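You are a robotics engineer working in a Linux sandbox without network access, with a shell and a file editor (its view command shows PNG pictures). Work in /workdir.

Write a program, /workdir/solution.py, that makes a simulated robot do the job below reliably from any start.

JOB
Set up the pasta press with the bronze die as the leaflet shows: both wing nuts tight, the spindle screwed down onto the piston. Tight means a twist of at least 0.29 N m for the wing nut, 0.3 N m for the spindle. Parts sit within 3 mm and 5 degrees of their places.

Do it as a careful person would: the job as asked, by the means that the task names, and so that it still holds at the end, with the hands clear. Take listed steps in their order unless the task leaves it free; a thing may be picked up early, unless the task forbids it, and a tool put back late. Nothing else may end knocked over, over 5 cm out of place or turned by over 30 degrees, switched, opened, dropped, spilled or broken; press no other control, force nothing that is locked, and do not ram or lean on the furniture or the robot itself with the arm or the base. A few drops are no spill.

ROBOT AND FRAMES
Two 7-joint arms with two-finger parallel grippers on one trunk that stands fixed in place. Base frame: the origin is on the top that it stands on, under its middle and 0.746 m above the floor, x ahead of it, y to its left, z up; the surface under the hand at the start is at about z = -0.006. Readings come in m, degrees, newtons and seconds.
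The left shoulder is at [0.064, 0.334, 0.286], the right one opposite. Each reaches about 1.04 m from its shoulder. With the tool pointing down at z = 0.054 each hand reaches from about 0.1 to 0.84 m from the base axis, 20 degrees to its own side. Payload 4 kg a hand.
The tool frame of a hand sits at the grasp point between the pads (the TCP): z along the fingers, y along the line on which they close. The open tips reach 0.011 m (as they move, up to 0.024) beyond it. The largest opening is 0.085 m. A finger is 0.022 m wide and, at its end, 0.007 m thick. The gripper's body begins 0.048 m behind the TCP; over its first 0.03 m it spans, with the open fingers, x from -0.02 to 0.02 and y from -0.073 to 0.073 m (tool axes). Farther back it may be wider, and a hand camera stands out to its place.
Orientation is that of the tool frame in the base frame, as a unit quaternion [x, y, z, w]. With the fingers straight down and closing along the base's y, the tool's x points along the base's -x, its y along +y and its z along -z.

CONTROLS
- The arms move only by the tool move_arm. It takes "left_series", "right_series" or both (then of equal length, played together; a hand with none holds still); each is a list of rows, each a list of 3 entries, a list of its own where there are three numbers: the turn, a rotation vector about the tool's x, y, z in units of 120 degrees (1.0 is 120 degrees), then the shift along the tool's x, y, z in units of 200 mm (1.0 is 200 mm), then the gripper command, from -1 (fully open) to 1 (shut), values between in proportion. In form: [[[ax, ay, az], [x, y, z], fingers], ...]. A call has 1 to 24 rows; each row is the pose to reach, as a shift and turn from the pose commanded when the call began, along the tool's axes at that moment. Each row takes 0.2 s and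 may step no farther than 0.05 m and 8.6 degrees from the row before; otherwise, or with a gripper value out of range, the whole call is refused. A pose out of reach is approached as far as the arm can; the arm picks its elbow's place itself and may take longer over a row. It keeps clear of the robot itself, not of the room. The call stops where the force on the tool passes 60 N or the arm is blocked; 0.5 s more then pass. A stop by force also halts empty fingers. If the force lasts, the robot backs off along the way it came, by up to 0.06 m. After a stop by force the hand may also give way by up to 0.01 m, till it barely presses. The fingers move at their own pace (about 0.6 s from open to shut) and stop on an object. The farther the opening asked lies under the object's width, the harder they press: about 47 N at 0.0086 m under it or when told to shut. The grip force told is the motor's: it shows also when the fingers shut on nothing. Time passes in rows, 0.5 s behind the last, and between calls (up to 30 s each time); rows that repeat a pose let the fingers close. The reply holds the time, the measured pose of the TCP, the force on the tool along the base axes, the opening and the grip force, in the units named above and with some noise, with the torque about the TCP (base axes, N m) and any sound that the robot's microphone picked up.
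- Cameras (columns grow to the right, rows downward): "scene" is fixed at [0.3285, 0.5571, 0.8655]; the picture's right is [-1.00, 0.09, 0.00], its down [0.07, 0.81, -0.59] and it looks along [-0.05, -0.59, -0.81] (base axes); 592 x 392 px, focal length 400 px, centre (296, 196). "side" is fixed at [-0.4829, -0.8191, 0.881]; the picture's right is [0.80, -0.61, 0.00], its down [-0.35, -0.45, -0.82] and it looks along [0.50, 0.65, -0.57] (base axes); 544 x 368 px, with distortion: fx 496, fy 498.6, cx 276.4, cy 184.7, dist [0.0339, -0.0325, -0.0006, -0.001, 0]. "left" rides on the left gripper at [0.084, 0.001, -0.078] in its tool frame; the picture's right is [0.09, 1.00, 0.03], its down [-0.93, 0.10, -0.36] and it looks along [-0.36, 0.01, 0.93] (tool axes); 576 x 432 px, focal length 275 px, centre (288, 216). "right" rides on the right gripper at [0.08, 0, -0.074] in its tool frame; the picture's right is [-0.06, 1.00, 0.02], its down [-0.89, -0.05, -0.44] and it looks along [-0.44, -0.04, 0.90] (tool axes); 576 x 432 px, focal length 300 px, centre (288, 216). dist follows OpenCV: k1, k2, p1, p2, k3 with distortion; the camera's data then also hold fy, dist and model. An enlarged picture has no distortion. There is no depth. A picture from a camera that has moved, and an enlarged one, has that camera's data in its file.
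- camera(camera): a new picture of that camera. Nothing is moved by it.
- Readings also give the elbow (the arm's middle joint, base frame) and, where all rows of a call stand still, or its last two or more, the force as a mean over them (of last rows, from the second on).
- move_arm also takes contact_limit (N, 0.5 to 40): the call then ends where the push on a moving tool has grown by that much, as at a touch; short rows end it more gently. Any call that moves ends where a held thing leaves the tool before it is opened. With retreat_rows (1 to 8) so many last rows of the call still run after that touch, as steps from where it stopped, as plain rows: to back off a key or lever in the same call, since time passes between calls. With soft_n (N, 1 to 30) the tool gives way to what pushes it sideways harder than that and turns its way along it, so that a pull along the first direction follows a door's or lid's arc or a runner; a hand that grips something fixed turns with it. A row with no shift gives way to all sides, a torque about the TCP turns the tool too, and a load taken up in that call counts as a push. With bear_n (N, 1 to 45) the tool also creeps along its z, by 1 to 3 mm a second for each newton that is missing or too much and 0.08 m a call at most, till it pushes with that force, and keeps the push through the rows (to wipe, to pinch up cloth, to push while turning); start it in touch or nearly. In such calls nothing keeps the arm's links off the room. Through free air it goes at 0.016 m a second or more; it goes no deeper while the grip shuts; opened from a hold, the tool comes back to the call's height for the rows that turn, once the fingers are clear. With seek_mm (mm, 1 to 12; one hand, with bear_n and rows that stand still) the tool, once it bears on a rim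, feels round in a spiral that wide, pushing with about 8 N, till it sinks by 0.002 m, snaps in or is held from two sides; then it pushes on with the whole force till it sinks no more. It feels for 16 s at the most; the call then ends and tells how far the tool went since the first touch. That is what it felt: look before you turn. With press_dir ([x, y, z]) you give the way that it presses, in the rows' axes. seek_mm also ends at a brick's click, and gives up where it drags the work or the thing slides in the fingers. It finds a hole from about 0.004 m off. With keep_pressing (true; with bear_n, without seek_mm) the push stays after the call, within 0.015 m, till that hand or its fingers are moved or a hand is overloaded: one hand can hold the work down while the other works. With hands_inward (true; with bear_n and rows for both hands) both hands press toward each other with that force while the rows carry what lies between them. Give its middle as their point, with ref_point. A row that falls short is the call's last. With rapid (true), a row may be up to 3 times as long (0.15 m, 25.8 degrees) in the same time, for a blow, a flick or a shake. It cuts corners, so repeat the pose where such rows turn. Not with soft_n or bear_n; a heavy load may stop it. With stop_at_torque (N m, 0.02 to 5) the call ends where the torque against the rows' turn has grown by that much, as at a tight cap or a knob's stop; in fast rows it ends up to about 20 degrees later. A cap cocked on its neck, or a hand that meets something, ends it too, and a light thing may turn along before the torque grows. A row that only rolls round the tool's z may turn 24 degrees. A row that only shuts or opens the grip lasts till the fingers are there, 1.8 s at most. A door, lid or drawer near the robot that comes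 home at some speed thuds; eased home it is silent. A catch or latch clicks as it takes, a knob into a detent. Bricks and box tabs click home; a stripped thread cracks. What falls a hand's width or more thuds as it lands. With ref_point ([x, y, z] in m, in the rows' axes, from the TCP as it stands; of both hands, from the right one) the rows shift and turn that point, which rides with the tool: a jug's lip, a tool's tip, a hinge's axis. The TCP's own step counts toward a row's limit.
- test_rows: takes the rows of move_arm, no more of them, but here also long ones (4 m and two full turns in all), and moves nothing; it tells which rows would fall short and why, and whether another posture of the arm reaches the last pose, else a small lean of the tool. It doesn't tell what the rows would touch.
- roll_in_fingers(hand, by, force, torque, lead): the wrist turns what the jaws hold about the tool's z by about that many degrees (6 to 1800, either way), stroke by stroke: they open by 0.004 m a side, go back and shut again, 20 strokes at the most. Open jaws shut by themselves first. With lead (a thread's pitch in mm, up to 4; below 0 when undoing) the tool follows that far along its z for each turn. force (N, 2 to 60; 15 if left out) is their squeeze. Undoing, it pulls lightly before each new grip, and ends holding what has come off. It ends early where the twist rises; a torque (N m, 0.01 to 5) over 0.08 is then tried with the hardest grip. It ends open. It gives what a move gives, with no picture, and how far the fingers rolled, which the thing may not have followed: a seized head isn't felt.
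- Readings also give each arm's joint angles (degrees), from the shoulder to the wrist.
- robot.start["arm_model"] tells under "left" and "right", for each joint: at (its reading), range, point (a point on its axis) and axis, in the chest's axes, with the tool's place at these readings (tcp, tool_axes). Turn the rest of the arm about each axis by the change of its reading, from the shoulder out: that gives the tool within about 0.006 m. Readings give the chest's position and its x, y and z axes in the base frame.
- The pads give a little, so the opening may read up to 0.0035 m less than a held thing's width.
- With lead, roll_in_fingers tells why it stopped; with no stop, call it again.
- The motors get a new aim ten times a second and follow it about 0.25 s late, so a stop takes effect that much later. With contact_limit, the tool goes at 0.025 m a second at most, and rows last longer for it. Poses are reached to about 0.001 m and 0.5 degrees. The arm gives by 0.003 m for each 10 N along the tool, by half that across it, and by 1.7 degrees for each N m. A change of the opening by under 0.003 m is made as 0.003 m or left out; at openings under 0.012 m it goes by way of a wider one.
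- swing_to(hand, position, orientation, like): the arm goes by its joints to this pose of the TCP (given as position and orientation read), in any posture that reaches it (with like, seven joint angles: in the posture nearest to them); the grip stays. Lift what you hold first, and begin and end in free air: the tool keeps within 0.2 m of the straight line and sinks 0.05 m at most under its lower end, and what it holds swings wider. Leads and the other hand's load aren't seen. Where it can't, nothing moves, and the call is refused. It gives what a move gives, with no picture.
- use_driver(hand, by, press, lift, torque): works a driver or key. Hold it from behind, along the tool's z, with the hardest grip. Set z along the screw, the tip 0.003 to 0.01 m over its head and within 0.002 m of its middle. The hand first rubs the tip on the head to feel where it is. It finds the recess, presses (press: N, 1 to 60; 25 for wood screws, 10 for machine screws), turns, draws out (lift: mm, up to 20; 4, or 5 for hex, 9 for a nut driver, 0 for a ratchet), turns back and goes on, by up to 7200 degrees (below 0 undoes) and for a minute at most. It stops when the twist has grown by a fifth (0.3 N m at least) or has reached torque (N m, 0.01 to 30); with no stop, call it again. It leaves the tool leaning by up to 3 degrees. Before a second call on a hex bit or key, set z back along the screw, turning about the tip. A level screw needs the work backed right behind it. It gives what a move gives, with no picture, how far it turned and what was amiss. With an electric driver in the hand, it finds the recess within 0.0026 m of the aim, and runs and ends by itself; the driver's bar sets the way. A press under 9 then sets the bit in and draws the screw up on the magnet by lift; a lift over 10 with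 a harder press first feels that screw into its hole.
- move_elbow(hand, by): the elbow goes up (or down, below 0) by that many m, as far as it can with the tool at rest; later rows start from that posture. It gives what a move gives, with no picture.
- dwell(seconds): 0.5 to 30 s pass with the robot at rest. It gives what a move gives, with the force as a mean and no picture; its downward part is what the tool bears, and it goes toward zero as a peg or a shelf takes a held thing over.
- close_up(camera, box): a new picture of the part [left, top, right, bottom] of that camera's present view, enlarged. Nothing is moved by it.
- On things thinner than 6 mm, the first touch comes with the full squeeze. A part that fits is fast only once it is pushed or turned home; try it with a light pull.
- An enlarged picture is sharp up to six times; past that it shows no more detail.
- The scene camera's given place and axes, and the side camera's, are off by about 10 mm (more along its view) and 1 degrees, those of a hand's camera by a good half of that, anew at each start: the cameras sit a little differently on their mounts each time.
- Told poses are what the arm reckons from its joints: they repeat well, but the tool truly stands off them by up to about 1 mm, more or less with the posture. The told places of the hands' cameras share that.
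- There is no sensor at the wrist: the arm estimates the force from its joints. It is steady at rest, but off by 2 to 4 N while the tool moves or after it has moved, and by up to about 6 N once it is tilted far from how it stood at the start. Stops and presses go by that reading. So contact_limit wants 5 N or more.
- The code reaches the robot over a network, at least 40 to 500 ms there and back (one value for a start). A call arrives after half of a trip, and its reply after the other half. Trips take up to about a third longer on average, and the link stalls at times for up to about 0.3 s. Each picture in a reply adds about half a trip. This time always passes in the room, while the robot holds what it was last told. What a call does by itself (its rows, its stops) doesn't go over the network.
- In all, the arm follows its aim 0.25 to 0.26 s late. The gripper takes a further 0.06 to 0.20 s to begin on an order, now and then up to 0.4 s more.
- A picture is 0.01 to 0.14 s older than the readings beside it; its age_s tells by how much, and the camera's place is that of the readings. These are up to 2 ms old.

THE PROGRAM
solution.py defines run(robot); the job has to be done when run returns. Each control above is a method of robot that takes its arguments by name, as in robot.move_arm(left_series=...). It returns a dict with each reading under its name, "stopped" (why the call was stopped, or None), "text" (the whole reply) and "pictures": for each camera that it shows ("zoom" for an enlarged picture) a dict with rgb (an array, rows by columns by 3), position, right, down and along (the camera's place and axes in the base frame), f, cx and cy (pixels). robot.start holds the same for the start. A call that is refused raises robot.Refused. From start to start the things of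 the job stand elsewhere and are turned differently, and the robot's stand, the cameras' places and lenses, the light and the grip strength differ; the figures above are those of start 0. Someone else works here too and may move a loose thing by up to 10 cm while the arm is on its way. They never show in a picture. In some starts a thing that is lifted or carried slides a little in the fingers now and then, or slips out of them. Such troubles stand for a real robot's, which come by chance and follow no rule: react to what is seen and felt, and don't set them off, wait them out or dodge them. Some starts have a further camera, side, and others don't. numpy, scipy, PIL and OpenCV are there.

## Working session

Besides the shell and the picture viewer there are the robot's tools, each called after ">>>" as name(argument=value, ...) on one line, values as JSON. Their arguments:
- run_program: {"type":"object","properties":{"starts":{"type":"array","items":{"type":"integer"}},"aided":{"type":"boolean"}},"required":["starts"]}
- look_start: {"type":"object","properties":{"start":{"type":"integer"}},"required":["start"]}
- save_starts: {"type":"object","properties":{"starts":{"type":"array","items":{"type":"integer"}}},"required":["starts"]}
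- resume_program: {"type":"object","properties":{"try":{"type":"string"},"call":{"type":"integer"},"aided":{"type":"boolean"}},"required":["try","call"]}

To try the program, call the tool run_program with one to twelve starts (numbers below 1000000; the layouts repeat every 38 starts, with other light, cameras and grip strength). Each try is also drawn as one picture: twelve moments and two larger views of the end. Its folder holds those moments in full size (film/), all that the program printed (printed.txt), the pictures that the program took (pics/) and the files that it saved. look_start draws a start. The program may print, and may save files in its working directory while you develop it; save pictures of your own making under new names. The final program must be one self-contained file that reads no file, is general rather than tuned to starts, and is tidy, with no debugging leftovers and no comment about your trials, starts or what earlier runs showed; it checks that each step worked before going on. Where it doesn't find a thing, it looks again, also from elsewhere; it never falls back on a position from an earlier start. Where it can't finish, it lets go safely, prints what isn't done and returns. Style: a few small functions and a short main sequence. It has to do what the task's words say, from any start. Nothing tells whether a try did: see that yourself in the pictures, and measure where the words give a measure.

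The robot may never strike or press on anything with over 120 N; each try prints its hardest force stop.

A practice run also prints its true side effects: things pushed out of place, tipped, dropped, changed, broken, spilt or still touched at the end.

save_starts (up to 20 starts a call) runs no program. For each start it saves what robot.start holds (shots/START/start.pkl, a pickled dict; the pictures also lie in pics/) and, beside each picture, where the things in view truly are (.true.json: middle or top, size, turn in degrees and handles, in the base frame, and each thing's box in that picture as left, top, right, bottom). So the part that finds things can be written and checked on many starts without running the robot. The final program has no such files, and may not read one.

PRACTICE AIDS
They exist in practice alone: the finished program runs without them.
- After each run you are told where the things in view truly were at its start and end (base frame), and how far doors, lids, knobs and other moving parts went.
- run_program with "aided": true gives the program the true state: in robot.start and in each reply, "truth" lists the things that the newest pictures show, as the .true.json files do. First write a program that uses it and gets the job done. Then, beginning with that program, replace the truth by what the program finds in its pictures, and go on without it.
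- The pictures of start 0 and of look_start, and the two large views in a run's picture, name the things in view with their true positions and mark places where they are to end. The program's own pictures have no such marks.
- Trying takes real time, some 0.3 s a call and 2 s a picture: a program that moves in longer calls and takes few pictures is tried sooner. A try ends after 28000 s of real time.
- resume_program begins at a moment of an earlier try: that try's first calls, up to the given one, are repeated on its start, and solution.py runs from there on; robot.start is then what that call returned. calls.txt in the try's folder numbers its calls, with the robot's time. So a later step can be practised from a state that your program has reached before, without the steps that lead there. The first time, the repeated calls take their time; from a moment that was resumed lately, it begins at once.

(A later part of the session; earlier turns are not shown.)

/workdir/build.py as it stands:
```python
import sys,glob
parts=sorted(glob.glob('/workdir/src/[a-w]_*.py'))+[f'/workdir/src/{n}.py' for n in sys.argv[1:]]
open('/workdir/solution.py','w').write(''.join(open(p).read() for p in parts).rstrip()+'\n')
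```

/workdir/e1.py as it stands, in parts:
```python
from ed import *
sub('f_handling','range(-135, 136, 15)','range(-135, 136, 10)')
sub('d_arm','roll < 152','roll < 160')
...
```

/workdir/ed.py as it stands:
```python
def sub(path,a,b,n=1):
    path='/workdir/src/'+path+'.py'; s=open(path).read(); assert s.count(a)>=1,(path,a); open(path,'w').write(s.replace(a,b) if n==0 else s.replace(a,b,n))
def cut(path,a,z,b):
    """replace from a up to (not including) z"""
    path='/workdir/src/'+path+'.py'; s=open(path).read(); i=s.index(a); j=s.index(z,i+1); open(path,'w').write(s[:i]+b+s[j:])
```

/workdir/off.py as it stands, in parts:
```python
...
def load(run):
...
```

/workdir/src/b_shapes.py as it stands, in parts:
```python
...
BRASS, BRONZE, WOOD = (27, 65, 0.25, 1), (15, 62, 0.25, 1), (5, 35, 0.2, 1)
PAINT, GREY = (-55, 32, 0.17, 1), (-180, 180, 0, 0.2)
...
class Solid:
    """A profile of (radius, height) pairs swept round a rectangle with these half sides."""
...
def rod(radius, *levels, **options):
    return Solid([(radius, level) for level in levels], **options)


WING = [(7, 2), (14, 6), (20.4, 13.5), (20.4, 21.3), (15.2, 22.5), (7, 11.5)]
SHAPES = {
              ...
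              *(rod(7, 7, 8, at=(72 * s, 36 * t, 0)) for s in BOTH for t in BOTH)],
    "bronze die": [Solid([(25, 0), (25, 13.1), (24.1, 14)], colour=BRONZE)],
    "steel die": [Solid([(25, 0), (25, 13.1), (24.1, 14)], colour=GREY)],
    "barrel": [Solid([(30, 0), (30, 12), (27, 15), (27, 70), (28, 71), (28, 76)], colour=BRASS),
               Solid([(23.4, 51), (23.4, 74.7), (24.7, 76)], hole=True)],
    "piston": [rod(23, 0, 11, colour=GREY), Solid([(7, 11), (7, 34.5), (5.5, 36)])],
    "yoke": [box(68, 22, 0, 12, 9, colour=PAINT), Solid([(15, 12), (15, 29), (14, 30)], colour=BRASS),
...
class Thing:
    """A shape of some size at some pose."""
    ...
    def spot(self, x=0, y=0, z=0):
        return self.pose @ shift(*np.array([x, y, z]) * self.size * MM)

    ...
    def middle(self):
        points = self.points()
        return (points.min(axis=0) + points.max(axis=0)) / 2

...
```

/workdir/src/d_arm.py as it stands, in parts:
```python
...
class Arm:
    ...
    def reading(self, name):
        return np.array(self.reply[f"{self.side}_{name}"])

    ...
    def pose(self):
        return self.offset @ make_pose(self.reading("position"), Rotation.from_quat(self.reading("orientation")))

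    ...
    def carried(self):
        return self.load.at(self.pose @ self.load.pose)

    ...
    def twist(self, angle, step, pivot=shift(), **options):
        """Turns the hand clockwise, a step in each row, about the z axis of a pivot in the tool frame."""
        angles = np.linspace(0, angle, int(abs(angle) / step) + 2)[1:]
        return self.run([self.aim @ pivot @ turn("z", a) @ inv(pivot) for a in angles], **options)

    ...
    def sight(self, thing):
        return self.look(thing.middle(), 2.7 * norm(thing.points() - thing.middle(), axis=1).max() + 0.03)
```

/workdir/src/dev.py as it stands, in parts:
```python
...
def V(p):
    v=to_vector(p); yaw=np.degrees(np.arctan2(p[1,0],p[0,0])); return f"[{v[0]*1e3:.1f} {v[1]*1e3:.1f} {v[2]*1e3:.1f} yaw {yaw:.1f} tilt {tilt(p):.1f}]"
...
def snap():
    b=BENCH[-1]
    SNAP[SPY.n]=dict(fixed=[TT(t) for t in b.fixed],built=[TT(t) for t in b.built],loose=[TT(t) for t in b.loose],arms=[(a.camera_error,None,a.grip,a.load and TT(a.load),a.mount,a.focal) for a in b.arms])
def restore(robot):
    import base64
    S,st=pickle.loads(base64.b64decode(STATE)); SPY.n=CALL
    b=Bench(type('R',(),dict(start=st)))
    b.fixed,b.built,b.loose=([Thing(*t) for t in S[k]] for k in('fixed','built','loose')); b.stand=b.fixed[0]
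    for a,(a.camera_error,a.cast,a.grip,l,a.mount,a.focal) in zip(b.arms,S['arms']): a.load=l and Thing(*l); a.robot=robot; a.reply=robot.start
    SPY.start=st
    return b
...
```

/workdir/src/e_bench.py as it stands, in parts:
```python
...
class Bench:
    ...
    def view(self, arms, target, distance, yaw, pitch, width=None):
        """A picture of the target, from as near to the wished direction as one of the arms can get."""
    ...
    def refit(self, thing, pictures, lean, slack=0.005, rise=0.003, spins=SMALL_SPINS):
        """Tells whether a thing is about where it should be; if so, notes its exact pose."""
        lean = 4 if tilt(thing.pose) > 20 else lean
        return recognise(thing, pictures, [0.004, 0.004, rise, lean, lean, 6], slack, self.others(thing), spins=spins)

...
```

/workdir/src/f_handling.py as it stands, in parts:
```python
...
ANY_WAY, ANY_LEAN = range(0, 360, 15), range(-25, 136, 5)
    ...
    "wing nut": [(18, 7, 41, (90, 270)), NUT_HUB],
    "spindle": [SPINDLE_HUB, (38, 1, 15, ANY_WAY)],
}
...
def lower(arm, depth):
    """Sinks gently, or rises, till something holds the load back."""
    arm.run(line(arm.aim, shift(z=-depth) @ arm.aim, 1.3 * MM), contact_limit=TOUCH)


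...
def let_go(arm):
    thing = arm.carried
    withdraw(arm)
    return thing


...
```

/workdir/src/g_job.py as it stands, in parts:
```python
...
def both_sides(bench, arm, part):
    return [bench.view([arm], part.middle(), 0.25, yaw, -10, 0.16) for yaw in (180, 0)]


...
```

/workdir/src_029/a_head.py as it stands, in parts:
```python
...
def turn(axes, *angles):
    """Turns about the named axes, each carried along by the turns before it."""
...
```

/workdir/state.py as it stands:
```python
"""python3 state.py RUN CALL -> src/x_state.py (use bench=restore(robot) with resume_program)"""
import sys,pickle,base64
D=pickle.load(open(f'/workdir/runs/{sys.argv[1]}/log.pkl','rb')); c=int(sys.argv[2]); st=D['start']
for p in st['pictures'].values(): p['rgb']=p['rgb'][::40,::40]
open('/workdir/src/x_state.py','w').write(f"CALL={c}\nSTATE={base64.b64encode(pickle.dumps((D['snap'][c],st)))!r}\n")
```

```bash
cd /workdir && for r in runs/03[12]*; do echo "== $r"; awk '/> install.*piston/{p=1} /> install.*yoke/{p=0} p' $r/printed.txt | awk '/> seat/{q=1} /> let_go|> recover/{q=0} q' | grep -v "fit#" | cut -c1-220 | head -14; done
```

```text
== runs/031_start11
> seat c297 t458 r400   [321.5 62.7 102.4 yaw -46.0 tilt 0.0]
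   c305 t473 l {'contact_limit': 8} [321.5 62.1 166.4 yaw -45.5 tilt 178.9] F[0.7, -1.5, -0.6] T[0.2, 0.15, 0.03] w14.1 g52.1 stopped in row 11 (left hand): the force on the tool changed by as much as was asked; the  
   c306 t488 l {'bear_n': 42, 'seek_mm': 4} [320.3 62.0 147.8 yaw -47.6 tilt 178.8] F[-2.2, -0.3, -0.2] T[0.19, 0.0, 0.03] w14.1 g51.9 stopped in row 3 (left hand): it sank and bears again, or is held from two sides; the
< seat True
== runs/031_start12
> seat c210 t298 r293   [286.7 -198.1 92.9 yaw -44.2 tilt 0.0]
   c218 t311 r {'contact_limit': 8} [286.5 -198.0 153.6 yaw 31.3 tilt 179.3] F[2.0, -0.3, 0.8] T[0.07, 0.31, 0.07] w13.3 g35.6 stopped in row 10 (right hand): the force on the tool changed by as much as was asked; the 
   c219 t326 r {'bear_n': 42, 'seek_mm': 4} [284.2 -198.0 128.4 yaw 32.5 tilt 178.1] F[1.0, -0.4, 2.0] T[-0.07, 0.14, -0.14] w13.3 g35.9 stopped in row 3 (right hand): it sank and bears again, or is held from two sides; 
< seat True
== runs/031_start13
> seat c355 t497 r442   [297.2 -6.8 94.6 yaw 14.8 tilt 0.0]
   c363 t508 l {'contact_limit': 8} [297.2 -6.6 157.7 yaw -69.0 tilt 179.2] F[0.3, -0.7, 1.2] T[-0.08, 0.15, 0.09] w13.2 g61.5 stopped in row 11 (left hand): the force on the tool changed by as much as was asked; the  
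   c364 t526 l {'bear_n': 42, 'seek_mm': 4} [298.1 -9.2 153.7 yaw -69.1 tilt 179.6] F[-0.3, 5.2, 7.0] T[0.38, 0.21, -0.07] w13.2 g61.3  {'the left tool went since the first touch': [0.0009, -0.0019, -0.0038]}
   SHORT c365 left want [298.0 -8.6 181.2 yaw -69.0 tilt 179.8] is [297.9 -12.1 179.1 yaw -69.2 tilt 179.3] q[ 50.  23.  -6. 104.   2.  53.  12.] model[ 55.  22.   0. 104.  -0.  53.  15.] F[ 1.  -0.9 -5.2] | ''
< seat False
> seat c367 t530 r480   [297.2 -6.8 94.6 yaw 14.8 tilt 0.0]
   c375 t539 l {'contact_limit': 8} [296.6 -8.4 162.1 yaw -78.8 tilt 178.8] F[-0.3, 0.0, -1.6] T[-0.17, 0.03, 0.0] w13.2 g61.6 stopped in row 9 (left hand): the force on the tool changed by as much as was asked; the c 
   c376 t543 l {'bear_n': 42, 'seek_mm': 4} [297.7 -7.8 151.5 yaw -79.1 tilt 179.4] F[0.0, -0.5, -4.7] T[0.02, 0.29, -0.03] w13.2 g61.3 stopped in row 3 (left hand): it sank and bears again, or is held from two sides; th
< seat False
> seat c377 t545 r498   [297.2 -6.8 94.6 yaw 14.8 tilt 0.0]
   c385 t556 l {'contact_limit': 8} [297.4 -6.9 151.4 yaw -78.1 tilt 179.5] F[-0.8, -0.6, -1.3] T[-0.04, 0.2, 0.03] w13.2 g61.2 stopped in row 16 (left hand): the force on the tool changed by as much as was asked; the  
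   c386 t573 l {'bear_n': 42, 'seek_mm': 4} [297.0 -7.1 151.2 yaw -77.7 tilt 179.0] F[-0.4, -0.5, 4.4] T[-0.21, 0.03, -0.02] w13.2 g61.1  {'the left tool went since the first touch': [0.0001, 0.0001, -0.0003]}
   SHORT c387 left want [297.4 -6.9 178.3 yaw -78.0 tilt 179.3] is [296.8 -6.8 175.0 yaw -78.2 tilt 179.1] q[ 47.  23. -10. 105.   4.  52.  20.] model[ 54.  22.   0. 105.  -1.  52.  24.] F[-0.5 -0.7 -3.7] | ''
< seat False
== runs/031_start3
> seat c253 t450 r401   [228.7 72.3 94.1 yaw -47.4 tilt 0.0]
   c262 t468 l {'contact_limit': 8} [229.5 71.4 138.3 yaw -62.2 tilt 178.9] F[-1.2, 1.0, 0.2] T[-0.17, -0.09, 0.14] w13.3 g38.8 stopped in row 24 (left hand): the force on the tool changed by as much as was asked; the  
< seat True
== runs/031_start5
> seat c208 t269 r271   [329.7 48.3 105.8 yaw -46.4 tilt 0.0]
   c216 t284 l {'contact_limit': 8} [330.3 47.9 151.6 yaw -54.3 tilt 178.8] F[-0.9, 0.7, -0.7] T[-0.05, -0.23, 0.03] w13.5 g71.4 stopped in row 24 (left hand): the force on the tool changed by as much as was asked; the  
< seat True
== runs/031_start9
> seat c215 t276 r284   [278.7 11.7 95.5 yaw 59.2 tilt 0.0]
   c223 t288 r {'contact_limit': 8} [279.8 10.6 144.4 yaw 134.8 tilt 179.0] F[-1.3, -2.3, -2.7] T[0.31, -0.06, 0.06] w12.9 g54.3 stopped in row 19 (right hand): the force on the tool changed by as much as was asked; the 
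   c224 t306 r {'bear_n': 42, 'seek_mm': 4} [278.3 11.9 139.2 yaw 134.5 tilt 178.9] F[5.3, -4.0, 10.0] T[0.12, -0.24, 0.0] w12.9 g55.8  {'the right tool went since the first touch': [-0.0017, 0.0004, -0.0042]}
< seat True
== runs/032_start12
> seat c213 t285 r272   [287.1 -197.9 93.1 yaw 16.0 tilt 0.0]
   c222 t296 r {'contact_limit': 8} [286.7 -199.1 157.1 yaw 91.2 tilt 178.7] F[2.2, -0.5, -1.5] T[-0.18, 0.29, -0.04] w13.3 g30.1 stopped in row 8 (right hand): the force on the tool changed by as much as was asked; the 
   c223 t298 r {'bear_n': 38} [287.5 -198.3 150.3 yaw 91.1 tilt 178.5] F[-3.2, -1.6, 25.5] T[-0.27, 0.47, 0.02] w13.3 g30.1  
   c224 t314 r {'bear_n': 38, 'seek_mm': 4} [288.2 -199.1 148.7 yaw 90.2 tilt 178.4] F[1.3, 0.5, 11.9] T[-0.23, 0.28, 0.05] w12.9 g30.0  {'the right tool went since the first touch': [0.0007, -0.0007, -0.0014]}
   c225 t316 r {'bear_n': 38} [288.1 -199.0 143.7 yaw 90.0 tilt 178.2] F[-1.5, -0.7, 27.7] T[-0.1, 0.31, -0.04] w12.9 g30.6  
   SHORT c226 right want [288.0 -198.5 170.6 yaw 90.3 tilt 178.5] is [286.3 -199.8 160.0 yaw 90.0 tilt 178.5] q[ 66.   7.  42. 133.  -9.  42.  73.] model[ 28.   7.   0. 131.  -2.  41.  63.] F[ 1.  -1.4 -2.8] | ''
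< seat False
> seat c228 t319 r319   [287.1 -197.9 93.1 yaw 16.0 tilt 0.0]
   c236 t328 r {'contact_limit': 8} [286.5 -198.3 143.6 yaw 91.0 tilt 178.9] F[1.4, -0.5, -1.9] T[0.03, 0.15, -0.13] w12.9 g30.2 stopped in row 16 (right hand): the force on the tool changed by as much as was asked; the 
   c237 t329 r {'bear_n': 38} [287.1 -197.9 141.9 yaw 91.0 tilt 178.4] F[-5.7, -1.9, 29.5] T[-0.06, 0.26, -0.12] w12.9 g30.4  
   c238 t346 r {'bear_n': 38, 'seek_mm': 4} [286.9 -197.8 141.4 yaw 92.3 tilt 178.8] F[3.1, -2.2, 5.8] T[-0.3, 0.2, -0.05] w12.9 g30.2  {'the right tool went since the first touch': [-0.0002, 0.0002, -0.0005]}
   c239 t347 r {'bear_n': 38} [287.0 -197.9 137.1 yaw 92.1 tilt 178.5] F[-0.7, -3.1, 24.0] T[-0.3, 0.15, -0.07] w12.9 g30.4  
   SHORT c240 right want [286.9 -197.9 164.0 yaw 92.0 tilt 178.7] is [285.2 -197.2 154.2 yaw 92.1 tilt 178.8] q[ 62.   8.  36. 133.  -8.  40.  73.] model[ 29.   7.   0. 132.  -1.  40.  64.] F[ 1.5 -0.7 -2.4] | ''
< seat False
== runs/032_start13
> seat c215 t286 r296   [297.1 -6.9 92.8 yaw -0.4 tilt 0.0]
   c223 t297 l {'contact_limit': 8} [296.6 -6.6 154.6 yaw -60.8 tilt 179.0] F[0.5, -0.5, -1.6] T[-0.15, 0.03, -0.02] w13.2 g54.4 stopped in row 12 (left hand): the force on the tool changed by as much as was asked; the  
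   c224 t298 l {'bear_n': 38} [296.9 -6.8 150.4 yaw -60.8 tilt 179.0] F[-4.0, 5.5, 25.8] T[0.12, 0.18, 0.04] w13.2 g54.3  
   c225 t315 l {'bear_n': 38, 'seek_mm': 4} [293.5 -7.4 150.8 yaw -59.5 tilt 178.3] F[7.3, 1.5, 9.7] T[0.09, -0.31, -0.14] w13.2 g54.3  {'the left tool went since the first touch': [-0.0034, -0.0006, 0.0004]}
   c226 t316 l {'bear_n': 38} [294.6 -7.1 146.6 yaw -60.2 tilt 178.2] F[6.0, 7.1, 29.9] T[0.13, -0.1, 0.16] w13.2 g54.4  
   SHORT c227 left want [294.4 -7.7 174.1 yaw -59.9 tilt 178.4] is [290.8 -7.0 157.0 yaw -60.4 tilt 178.7] q[ 41.  25. -20. 107.  12.  49.  -7.] model[ 56.  23.   0. 108.   1.  48.   4.] F[ 2.9  0.9 -3.9] | ''
   SHORT c228 left want [294.4 -7.7 174.1 yaw -59.9 tilt 178.4] is [291.6 -8.6 173.3 yaw -60.5 tilt 179.1] q[ 40.  24. -21. 105.  10.  52.  -5.] model[ 55.  22.   0. 106.  -0.  51.   5.] F[-0.6 -0.1 -4.7] | ''
< seat False
> seat c229 t320 r342   [297.1 -6.9 92.8 yaw -0.4 tilt 0.0]
   c239 t331 l {'contact_limit': 8} [297.1 -8.4 155.1 yaw -60.6 tilt 178.8] F[-0.5, 0.4, -1.3] T[-0.12, 0.04, 0.08] w13.2 g54.9 stopped in row 13 (left hand): the force on the tool changed by as much as was asked; the  
   c240 t332 l {'bear_n': 38} [297.0 -7.6 144.7 yaw -60.6 tilt 178.8] F[-2.0, 4.4, 12.3] T[0.14, 0.19, 0.18] w13.2 g54.5  
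   c241 t350 l {'bear_n': 38, 'seek_mm': 4} [296.7 -8.6 144.9 yaw -61.2 tilt 178.9] F[1.4, 0.9, 3.0] T[-0.12, 0.05, -0.01] w13.2 g54.2  {'the left tool went since the first touch': [-0.0004, -0.0008, 0.0003]}
   c242 t351 l {'bear_n': 38} [296.9 -7.6 142.1 yaw -60.3 tilt 178.8] F[-2.3, 7.6, 29.4] T[0.41, 0.06, 0.07] w13.2 g54.8  
< seat True
== runs/032_start14
== runs/032_start15
> seat c244 t364 r348   [303.6 -56.1 99.4 yaw -47.8 tilt 0.0]
   c252 t380 l {'contact_limit': 8} [303.8 -56.3 144.1 yaw -62.4 tilt 179.2] F[0.2, -1.5, 0.1] T[0.26, -0.16, 0.04] w13.6 g52.0 stopped in row 24 (left hand): the force on the tool changed by as much as was asked; the  
< seat True
== runs/032_start16
> seat c215 t280 r264   [266.1 34.4 98.6 yaw 39.7 tilt 0.0]
   c223 t289 r {'contact_limit': 8} [265.0 35.2 162.8 yaw 54.6 tilt 179.2] F[1.3, 0.2, 1.0] T[0.02, 0.16, 0.1] w13.3 g46.4 stopped in row 9 (right hand): the force on the tool changed by as much as was asked; the  
   c224 t291 r {'bear_n': 38} [265.1 35.5 155.3 yaw 54.6 tilt 179.2] F[-1.4, -4.0, 23.0] T[-0.24, 0.17, 0.03] w13.3 g46.6  
   c225 t307 r {'bear_n': 38, 'seek_mm': 4} [265.3 35.5 155.0 yaw 55.0 tilt 178.9] F[0.3, -1.7, 7.2] T[-0.04, -0.16, -0.02] w12.8 g46.4  {'the right tool went since the first touch': [0.0, 0.0, -0.0006]}
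   c226 t309 r {'bear_n': 38} [265.1 35.6 150.6 yaw 54.5 tilt 178.9] F[-2.7, -5.5, 27.4] T[-0.32, 0.02, -0.06] w12.8 g46.3  
   SHORT c227 right want [266.0 34.3 178.2 yaw 54.7 tilt 179.2] is [265.3 34.1 162.5 yaw 54.5 tilt 179.3] q[ 53.  25. -10. 105.   5.  50. -11.] model[ 61.  24.   0. 105.  -0.  50.  -6.] F[-0.5  0.6 -5.4] | ''
< seat False
> seat c228 t312 r313   [266.1 34.4 98.6 yaw 39.7 tilt 0.0]
   c238 t323 r {'contact_limit': 8} [265.6 35.8 150.6 yaw 54.4 tilt 178.9] F[-0.3, -0.3, -3.1] T[-0.12, -0.14, 0.02] w12.8 g46.6 stopped in row 19 (right hand): the force on the tool changed by as much as was asked; the 
   c239 t324 r {'bear_n': 38} [265.4 35.9 150.1 yaw 54.5 tilt 179.0] F[-6.8, -10.9, 30.0] T[-0.38, -0.11, 0.0] w12.8 g46.4  
   c240 t341 r {'bear_n': 38, 'seek_mm': 4} [265.6 35.8 150.3 yaw 54.8 tilt 178.5] F[-0.2, -2.3, 2.2] T[0.3, -0.22, -0.09] w13.3 g46.5  {'the right tool went since the first touch': [0.0002, 0.0, -0.0001]}
   c241 t342 r {'bear_n': 38} [265.5 35.8 147.2 yaw 54.4 tilt 178.7] F[-2.2, -7.8, 28.9] T[-0.2, 0.14, 0.07] w13.3 g46.2  
   SHORT c242 right want [266.5 34.8 174.8 yaw 54.5 tilt 178.8] is [265.6 34.3 158.6 yaw 54.3 tilt 178.9] q[ 52.  25. -11. 106.   6.  49. -11.] model[ 60.  24.   0. 106.  -1.  49.  -6.] F[ 1.3  0.7 -5.8] | ''
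< seat False
== runs/032_start17
> seat c215 t318 r311   [298.8 -87.2 99.3 yaw -29.1 tilt 0.0]
   c223 t334 l {'contact_limit': 8} [298.7 -86.8 144.6 yaw -59.2 tilt 179.3] F[0.8, -0.1, 0.4] T[0.09, 0.11, 0.16] w14.0 g42.9 stopped in row 24 (left hand): the force on the tool changed by as much as was asked; the  
< seat True
== runs/032_start18
> seat c212 t258 r262   [279.4 0.6 100.9 yaw -20.9 tilt 0.0]
   c220 t271 r {'contact_limit': 8} [278.7 -0.1 145.0 yaw 54.3 tilt 178.9] F[0.9, -0.8, 0.5] T[0.2, 0.03, 0.21] w13.2 g58.9 stopped in row 24 (right hand): the force on the tool changed by as much as was asked; the 
< seat True
== runs/032_start19
> seat c265 t447 r394   [278.4 90.9 98.6 yaw -41.9 tilt 0.0]
   c273 t462 l {'contact_limit': 8} [277.4 91.4 158.5 yaw -42.3 tilt 178.7] F[-0.6, 0.9, 0.7] T[-0.1, -0.13, -0.03] w13.2 g67.3 stopped in row 12 (left hand): the force on the tool changed by as much as was asked; the  
   c274 t463 l {'bear_n': 38} [278.4 91.0 145.0 yaw -42.3 tilt 178.7] F[-1.0, 2.2, 8.5] T[-0.03, 0.01, -0.05] w13.2 g67.6  
   c275 t480 l {'bear_n': 38, 'seek_mm': 4} [278.8 91.5 143.5 yaw -41.5 tilt 179.0] F[-4.5, 0.3, 8.2] T[0.06, 0.01, -0.23] w13.2 g67.4  {'the left tool went since the first touch': [0.0005, 0.0007, -0.0013]}
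< seat True
```

```bash
cd /workdir && for r in runs/02[4-9]* runs/03*; do echo -n "$(basename $r) : "; awk '/> install.*piston/{p=1} /> install.*yoke/{p=0} p' $r/printed.txt | awk '/> seat/{q=1} q' | grep -m1 "contact_limit" | sed 's/.*\(. {.contact_limit.: [0-9]*}\)/\1/' | cut -c1-170; echo; done | grep contact | sort -t t -k3 -n | sed "s/{'contact_limit': 8}//"
```

```text
028_start0 : l  [252.5 62.3 141.7 yaw -50.6 tilt 179.2] F[0.7, -0.2, 1.6] T[-0.18, 0.21, 0.26] w13.2 g37.2 stopped in row 24 (left hand): the force on the tool cha
029_start0 : l  [252.9 61.7 141.3 yaw -51.7 tilt 179.1] F[-0.5, 0.0, 0.7] T[-0.15, -0.1, 0.27] w13.2 g41.4 stopped in row 24 (left hand): the force on the tool cha
029_start1 : l  [277.4 -71.6 177.4 yaw -65.7 tilt 178.9] F[0.0, 1.3, 0.8] T[-0.06, 0.35, 0.37] w14.4 g37.7 stopped in row 12 (left hand): the force on the tool cha
031_start3 : l  [229.5 71.4 138.3 yaw -62.2 tilt 178.9] F[-1.2, 1.0, 0.2] T[-0.17, -0.09, 0.14] w13.3 g38.8 stopped in row 24 (left hand): the force on the tool ch
029_start4 : r  [281.0 98.3 171.1 yaw 64.4 tilt 179.2] F[-0.1, 1.5, -1.5] T[-0.09, 0.22, 0.13] w14.0 g25.9 stopped in row 14 (right hand): the force on the tool ch
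028_start5 : l  [329.8 48.2 168.0 yaw -46.3 tilt 179.5] F[-0.6, 0.5, -1.7] T[0.01, -0.02, 0.08] w13.5 g71.1 stopped in row 11 (left hand): the force on the tool ch
029_start5 : l  [329.4 48.5 164.5 yaw -46.7 tilt 178.9] F[-0.7, -0.4, -2.7] T[0.2, -0.09, 0.11] w13.5 g69.9 stopped in row 14 (left hand): the force on the tool ch
031_start5 : l  [330.3 47.9 151.6 yaw -54.3 tilt 178.8] F[-0.9, 0.7, -0.7] T[-0.05, -0.23, 0.03] w13.5 g71.4 stopped in row 24 (left hand): the force on the tool c
028_start6 : r  [237.4 75.5 177.0 yaw 63.1 tilt 178.2] F[0.2, 0.2, 1.0] T[0.05, 0.05, 0.02] w14.1 g25.0 stopped in row 8 (right hand): the force on the tool change
029_start6 : l  [237.6 76.3 172.5 yaw -57.1 tilt 179.3] F[-0.7, 0.6, 1.2] T[-0.09, -0.23, 0.13] w14.4 g27.1 stopped in row 14 (left hand): the force on the tool ch
029_start7 : l  [278.9 50.1 139.4 yaw -50.2 tilt 178.9] F[0.0, -0.7, 1.2] T[0.17, -0.12, 0.15] w13.2 g54.7 stopped in row 24 (left hand): the force on the tool cha
029_start8 : r  [224.7 18.7 175.2 yaw 52.4 tilt 178.4] F[-1.0, -1.2, -1.1] T[0.01, -0.03, 0.05] w14.0 g65.7 stopped in row 9 (right hand): the force on the tool ch
029_start9 : r  [278.4 11.4 139.7 yaw 67.2 tilt 179.0] F[-0.6, -1.1, 2.5] T[0.17, 0.04, 0.26] w12.9 g55.8 stopped in row 24 (right hand): the force on the tool cha
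031_start9 : r  [279.8 10.6 144.4 yaw 134.8 tilt 179.0] F[-1.3, -2.3, -2.7] T[0.31, -0.06, 0.06] w12.9 g54.3 stopped in row 19 (right hand): the force on the tool 
029_start10 : l  [405.2 166.5 41.7 yaw -24.2 tilt 179.9] F[1.5, 0.2, 1.2] T[0.11, 0.06, 0.18] w25.7 g0.0  
031_start11 : l  [321.5 62.1 166.4 yaw -45.5 tilt 178.9] F[0.7, -1.5, -0.6] T[0.2, 0.15, 0.03] w14.1 g52.1 stopped in row 11 (left hand): the force on the tool chan
029_start12 : r  [287.1 -197.7 136.6 yaw 31.0 tilt 179.4] F[0.8, -0.6, 0.6] T[-0.08, 0.13, -0.03] w12.9 g37.1 stopped in row 24 (right hand): the force on the tool 
031_start12 : r  [286.5 -198.0 153.6 yaw 31.3 tilt 179.3] F[2.0, -0.3, 0.8] T[0.07, 0.31, 0.07] w13.3 g35.6 stopped in row 10 (right hand): the force on the tool ch
032_start12 : r  [286.7 -199.1 157.1 yaw 91.2 tilt 178.7] F[2.2, -0.5, -1.5] T[-0.18, 0.29, -0.04] w13.3 g30.1 stopped in row 8 (right hand): the force on the tool 
031_start13 : l  [297.2 -6.6 157.7 yaw -69.0 tilt 179.2] F[0.3, -0.7, 1.2] T[-0.08, 0.15, 0.09] w13.2 g61.5 stopped in row 11 (left hand): the force on the tool cha
032_start13 : l  [296.6 -6.6 154.6 yaw -60.8 tilt 179.0] F[0.5, -0.5, -1.6] T[-0.15, 0.03, -0.02] w13.2 g54.4 stopped in row 12 (left hand): the force on the tool c
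032_start15 : l  [303.8 -56.3 144.1 yaw -62.4 tilt 179.2] F[0.2, -1.5, 0.1] T[0.26, -0.16, 0.04] w13.6 g52.0 stopped in row 24 (left hand): the force on the tool ch
032_start16 : r  [265.0 35.2 162.8 yaw 54.6 tilt 179.2] F[1.3, 0.2, 1.0] T[0.02, 0.16, 0.1] w13.3 g46.4 stopped in row 9 (right hand): the force on the tool changed
032_start17 : l  [298.7 -86.8 144.6 yaw -59.2 tilt 179.3] F[0.8, -0.1, 0.4] T[0.09, 0.11, 0.16] w14.0 g42.9 stopped in row 24 (left hand): the force on the tool cha
032_start18 : r  [278.7 -0.1 145.0 yaw 54.3 tilt 178.9] F[0.9, -0.8, 0.5] T[0.2, 0.03, 0.21] w13.2 g58.9 stopped in row 24 (right hand): the force on the tool chang
032_start19 : l  [277.4 91.4 158.5 yaw -42.3 tilt 178.7] F[-0.6, 0.9, 0.7] T[-0.1, -0.13, -0.03] w13.2 g67.3 stopped in row 12 (left hand): the force on the tool ch
```

```bash
cd /workdir && python3 - <<'E'
from ed import *
sub('b_shapes','[Solid([(25, 0), (25, 13.1), (24.1, 14)], colour=BRONZE)]','[Solid(DIE, colour=BRONZE)]')
sub('b_shapes','[Solid([(25, 0), (25, 13.1), (24.1, 14)], colour=GREY)]','[Solid(DIE, colour=GREY)]')
sub('b_shapes','WING = [','DIE = [(24.2, 0), (25, 0.8), (25, 13.2), (24.2, 14)]\nWING = [')
sub('b_shapes','[rod(23, 0, 11, colour=GREY), Solid([(7, 11), (7, 34.5), (5.5, 36)])]','[Solid([(22.3, 0), (23.3, 1), (23.3, 11), (22.3, 12)], colour=GREY), Solid([(7, 12), (7, 34.5), (5.5, 36)])]')
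sub('f_handling','(38, 1, 15, ANY_WAY)','(52, 6, 15, ANY_WAY), (43, 2.5, 15, ANY_WAY)')
sub('dev','(a.camera_error,None,a.grip','(a.camera_error,a.offset,a.grip')
sub('dev','a.load=l and Thing(*l); a.robot=robot','a.load=l and Thing(*l); a.offset=np.eye(4) if a.cast is None else a.cast; a.robot=robot')
E
cat > src/x_exp.py <<'E'
def run(robot):
    bench=restore(robot); arm=bench.arms[0]; arm.last_aim=arm.pose
    goal=bench.stand.spot(0,0,108)
    H=lambda s:print(s,'high',round((arm.carried.pose[2,3]-goal[2,3])*1e3,1),V(arm.carried.pose),arm.reading('wrist_force'),arm.reading('torque'))
    H('start')
    arm.sight(arm.carried)
    part=let_go(arm)
    pics=both_sides(bench,arm,part)+[bench.view([arm], part.middle(), 0.25, 90, 30, 0.1),bench.view([arm], part.middle(), 0.25, 0, 30, 0.1)]
    bench.refit(part,pics,3,0.01,0.01)
    bench.refit(bench.built[1],pics,3)
E
python3 state.py 032_start13 215 && python3 build.py x_state x_exp dev
```

```text
(no output)
```

>>> resume_program(try="032_start13", call=223, aided=true)

```text
start 13: the program ran to its end; ended at 324 s after 22 calls; force stops 0; side effects: none; picture: runs/033_start13/film.png
truly, at the start (base frame, m): bronze die middle [0.298, 0.335, -0.003], turned -44.0 degrees; loaded barrel middle [0.039, 0.151, 0.026], turned 129.0 degrees; piston middle [0.313, 0.096, 0.007], turned 103.0 degrees; yoke middle [0.396, -0.095, 0.004], turned -147.0 degrees; wing nut middle [0.365, -0.247, 0.033], turned 40.0 degrees; wing nut middle [0.345, -0.313, 0.033], turned -41.0 degrees; spindle middle [0.24, -0.179, 0.0], turned -112.0 degrees; steel ribbon die middle [0.34, 0.208, -0.003], turned -34.0 degrees; parts block middle [0.383, -0.245, 0.01], turned -106.0 degrees; leaflet middle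 [0.631, 0.019, 0.116], turned -95.0 degrees
truly, at the end (base frame, m): bronze die middle [0.297, -0.007, 0.045], turned -74.0 degrees; loaded barrel middle [0.297, -0.007, 0.08], turned 99.0 degrees; piston middle [0.297, -0.008, 0.127], turned 103.0 degrees; yoke middle [0.396, -0.095, 0.004], turned -147.0 degrees; wing nut middle [0.365, -0.247, 0.033], turned 40.0 degrees; wing nut middle [0.345, -0.313, 0.033], turned -41.0 degrees; spindle middle [0.24, -0.179, 0.0], turned -112.0 degrees; steel ribbon die middle [0.34, 0.208, -0.003], turned -34.0 degrees; leaflet middle [0.631, 0.019, 0.116], turned -95.0 degrees; parts block middle [0.383, -0.245, 0.01], turned -106.0 degrees; flour bag middle [0.651, -0.407, 0.096]; flour bag middle [0.687, -0.545, 0.096]
```

```bash
cd /workdir && grep -v "^ *$" runs/033_start13/printed.txt | cut -c1-200; ls runs/033_start13/pics; cat mont.py
```

```text
start high 17.4 [297.1 -7.4 110.2 yaw -0.6 tilt 0.1] [ 0.5 -0.5 -1.6] [-0.15  0.03 -0.02]
> let_go c216 t0 r196 
< let_go piston[297.1 -7.4 110.2 yaw -0.6 tilt 0.1]
   fit#0 piston p[1, 2, 3, 4] q=0.87 [297.6 -7.8 110.1 yaw -0.6 tilt 0.8] moved [ 0.5 -0.4 -0.2] s=0.953
   fit#1 piston p[1, 2, 3, 4] q=0.87 [297.6 -7.8 110.1 yaw -0.6 tilt 0.8] moved [ 2.  -0.4 -0.2] s=0.953
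   fit#2 piston p[1, 2, 3, 4] q=0.87 [297.6 -7.8 110.1 yaw -0.5 tilt 0.8] moved [-1.  -0.4 -0.2] s=0.953
   fit#3 barrel p[1, 2, 3, 4] q=0.77 [297.3 -7.4 43.0 yaw -30.4 tilt 0.2] moved [-0.2 -1.  -0.5] s=0.953
   fit#4 barrel p[1, 2, 3, 4] q=0.74 [295.7 -7.2 45.3 yaw -30.4 tilt 1.7] moved [ 1.3 -0.8  1.7] s=0.953
   fit#5 barrel p[1, 2, 3, 4] q=0.70 [300.4 -7.8 48.2 yaw -30.4 tilt 2.5] moved [-0.3 -1.4  4.6] s=0.953
BUILT bronze die [ 0.  -0.9 51.7] 0.2
BUILT barrel [-0.5 -0.2 55.8] 0.2
END c237 t323 r217 cpu4 mem127
257_zoom.json
257_zoom.png
266_zoom.json
266_zoom.png
271_zoom.json
271_zoom.png
276_zoom.json
276_zoom.png
280_zoom.json
280_zoom.png
import sys, numpy as np, cv2
def mont(files, out, cols=3, scale=1.0, labels=None):
    ims=[cv2.imread(f) if isinstance(f,str) else f for f in files]
    ims=[cv2.resize(i,None,fx=scale,fy=scale,interpolation=cv2.INTER_AREA if scale<1 else cv2.INTER_CUBIC) for i in ims]
    h=max(i.shape[0] for i in ims); w=max(i.shape[1] for i in ims)
    rows=(len(ims)+cols-1)//cols
    M=np.zeros((rows*h,cols*w,3),np.uint8)
    for k,i in enumerate(ims):
        M[k//cols*h:k//cols*h+i.shape[0],k%cols*w:k%cols*w+i.shape[1]]=i
        l=labels[k] if labels else (files[k][-30:] if isinstance(files[k],str) else '')
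        cv2.putText(M,str(l),(k%cols*w+3,k//cols*h+13),0,0.45,(0,255,255),1)
    cv2.imwrite(out,M)
if __name__=='__main__':
    mont(sys.argv[4:],sys.argv[1],int(sys.argv[2]),float(sys.argv[3]))
```

```bash
cd /workdir && python3 mont.py v/a.png 3 1 runs/033_start13/pics/*.png
```

```text
(no output)
```

View /workdir/v/a.png

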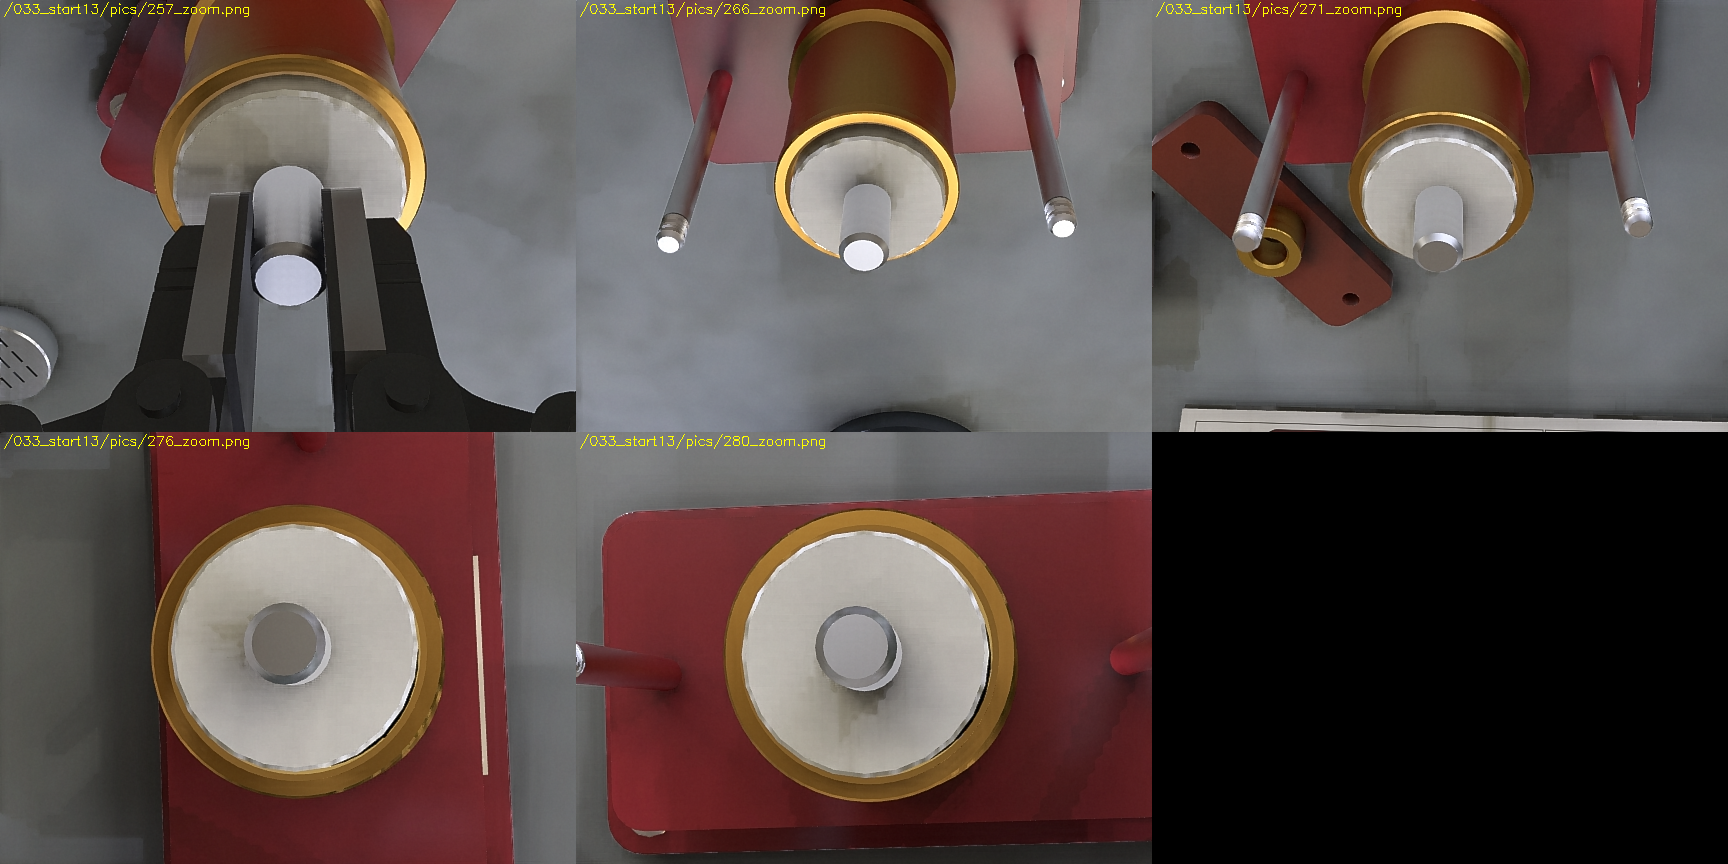

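```bash
cd /workdir && cat > src/x_exp.py <<'E'
def run(robot):
    bench=restore(robot); arm=bench.arms[0]; arm.last_aim=arm.pose
    goal=bench.stand.spot(0,0,108)
    H=lambda s:print(s,'high',round((arm.carried.pose[2,3]-goal[2,3])*1e3,1),V(arm.carried.pose),arm.reading('wrist_force'),arm.reading('torque'))
    H('start')
    for a in (20,-40,40,-20):
        arm.twist(a,4,arm.load.pose @ turn("x", 180),bear_n=12); H('twist')
    lower(arm,-.008)
    part=let_go(arm)
    pics=both_sides(bench,arm,part)
    bench.refit(part,pics,3,0.01,0.01)
E
python3 build.py x_state x_exp dev
```

```text
(no output)
```

>>> resume_program(try="032_start13", call=223, aided=true)

```text
start 13: the program ran to its end; ended at 327 s after 18 calls; force stops 0; side effects: none; picture: runs/034_start13/film.png
truly, at the start (base frame, m): bronze die middle [0.298, 0.335, -0.003], turned -44.0 degrees; loaded barrel middle [0.039, 0.151, 0.026], turned 129.0 degrees; piston middle [0.313, 0.096, 0.007], turned 103.0 degrees; yoke middle [0.396, -0.095, 0.004], turned -147.0 degrees; wing nut middle [0.365, -0.247, 0.033], turned 40.0 degrees; wing nut middle [0.345, -0.313, 0.033], turned -41.0 degrees; spindle middle [0.24, -0.179, 0.0], turned -112.0 degrees; steel ribbon die middle [0.34, 0.208, -0.003], turned -34.0 degrees; parts block middle [0.383, -0.245, 0.01], turned -106.0 degrees; leaflet middle [0.631, 0.019, 0.116], turned -95.0 degrees
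truly, at the end (base frame, m): loaded barrel middle [0.297, -0.008, 0.08], turned 101.0 degrees; piston middle [0.298, -0.008, 0.124], turned 103.0 degrees; yoke middle [0.396, -0.095, 0.004], turned -147.0 degrees; wing nut middle [0.365, -0.247, 0.033], turned 40.0 degrees; wing nut middle [0.345, -0.313, 0.033], turned -41.0 degrees; spindle middle [0.24, -0.179, 0.0], turned -112.0 degrees; steel ribbon die middle [0.34, 0.208, -0.003], turned -34.0 degrees; parts block middle [0.383, -0.245, 0.01], turned -106.0 degrees; flour bag middle [0.651, -0.407, 0.096]; leaflet middle [0.631, 0.019, 0.116], turned -95.0 degrees; flour bag middle [0.687, -0.545, 0.096]
```

```bash
cd /workdir && grep -v "^ *$" $(ls -d runs/* | tail -1)/printed.txt | cut -c1-200
```

```text
start high 17.4 [297.1 -7.4 110.2 yaw -0.6 tilt 0.1] [ 0.5 -0.5 -1.6] [-0.15  0.03 -0.02]
   c216 t299 l {'bear_n': 12} [297.3 -6.8 152.4 yaw -80.3 tilt 178.8] F[-2.2, 2.5, 13.0] T[0.05, 0.23, 0.21] w13.2 g54.0  
twist high 15.2 [297.7 -8.2 108.0 yaw -20.1 tilt 0.4] [-2.2  2.5 13. ] [0.05 0.23 0.21]
   c217 t302 l {'bear_n': 12} [296.6 -7.1 151.9 yaw -40.9 tilt 178.9] F[-1.3, 2.1, 9.8] T[0.0, 0.22, 0.02] w13.2 g54.7  
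twist high 14.7 [297.5 -8.1 107.5 yaw 19.4 tilt 0.4] [-1.3  2.1  9.8] [0.   0.22 0.02]
   c218 t305 l {'bear_n': 12} [297.4 -7.2 151.4 yaw -80.3 tilt 179.1] F[-2.3, 1.2, 9.1] T[0.06, 0.07, -0.04] w13.2 g54.6  
twist high 14.2 [297.7 -8.4 107.0 yaw -20.1 tilt 0.0] [-2.3  1.2  9.1] [ 0.06  0.07 -0.04]
   c219 t307 l {'bear_n': 12} [296.9 -7.3 151.1 yaw -61.2 tilt 179.2] F[-2.6, 2.1, 12.6] T[0.27, 0.25, -0.16] w13.2 g53.8  
twist high 13.9 [297.5 -8.3 106.7 yaw -0.9 tilt 0.1] [-2.6  2.1 12.6] [ 0.27  0.25 -0.16]
   c220 t309 l {'contact_limit': 8} [296.6 -6.8 151.4 yaw -61.0 tilt 179.3] F[0.1, -1.2, -4.2] T[0.11, 0.17, -0.09] w13.2 g54.3  
> let_go c220 t309 r24 
< let_go piston[297.2 -7.7 107.0 yaw -0.8 tilt 0.2]
   fit#0 piston p[0, 1] q=0.84 [297.7 -8.4 106.8 yaw -0.8 tilt 0.4] moved [ 0.6 -0.7 -0.3] s=0.953
   fit#1 piston p[0, 1] q=0.84 [297.7 -8.4 106.8 yaw -0.8 tilt 0.4] moved [ 2.1 -0.7 -0.3] s=0.953
   fit#2 piston p[0, 1] q=0.84 [297.8 -8.4 106.8 yaw -0.7 tilt 0.4] moved [-0.9 -0.8 -0.3] s=0.953
BUILT bronze die [ 0.  -0.9 51.7] 0.2
BUILT barrel [ 0.6 -0.4 56.2] 0.2
END c233 t326 r36 cpu1 mem113
```

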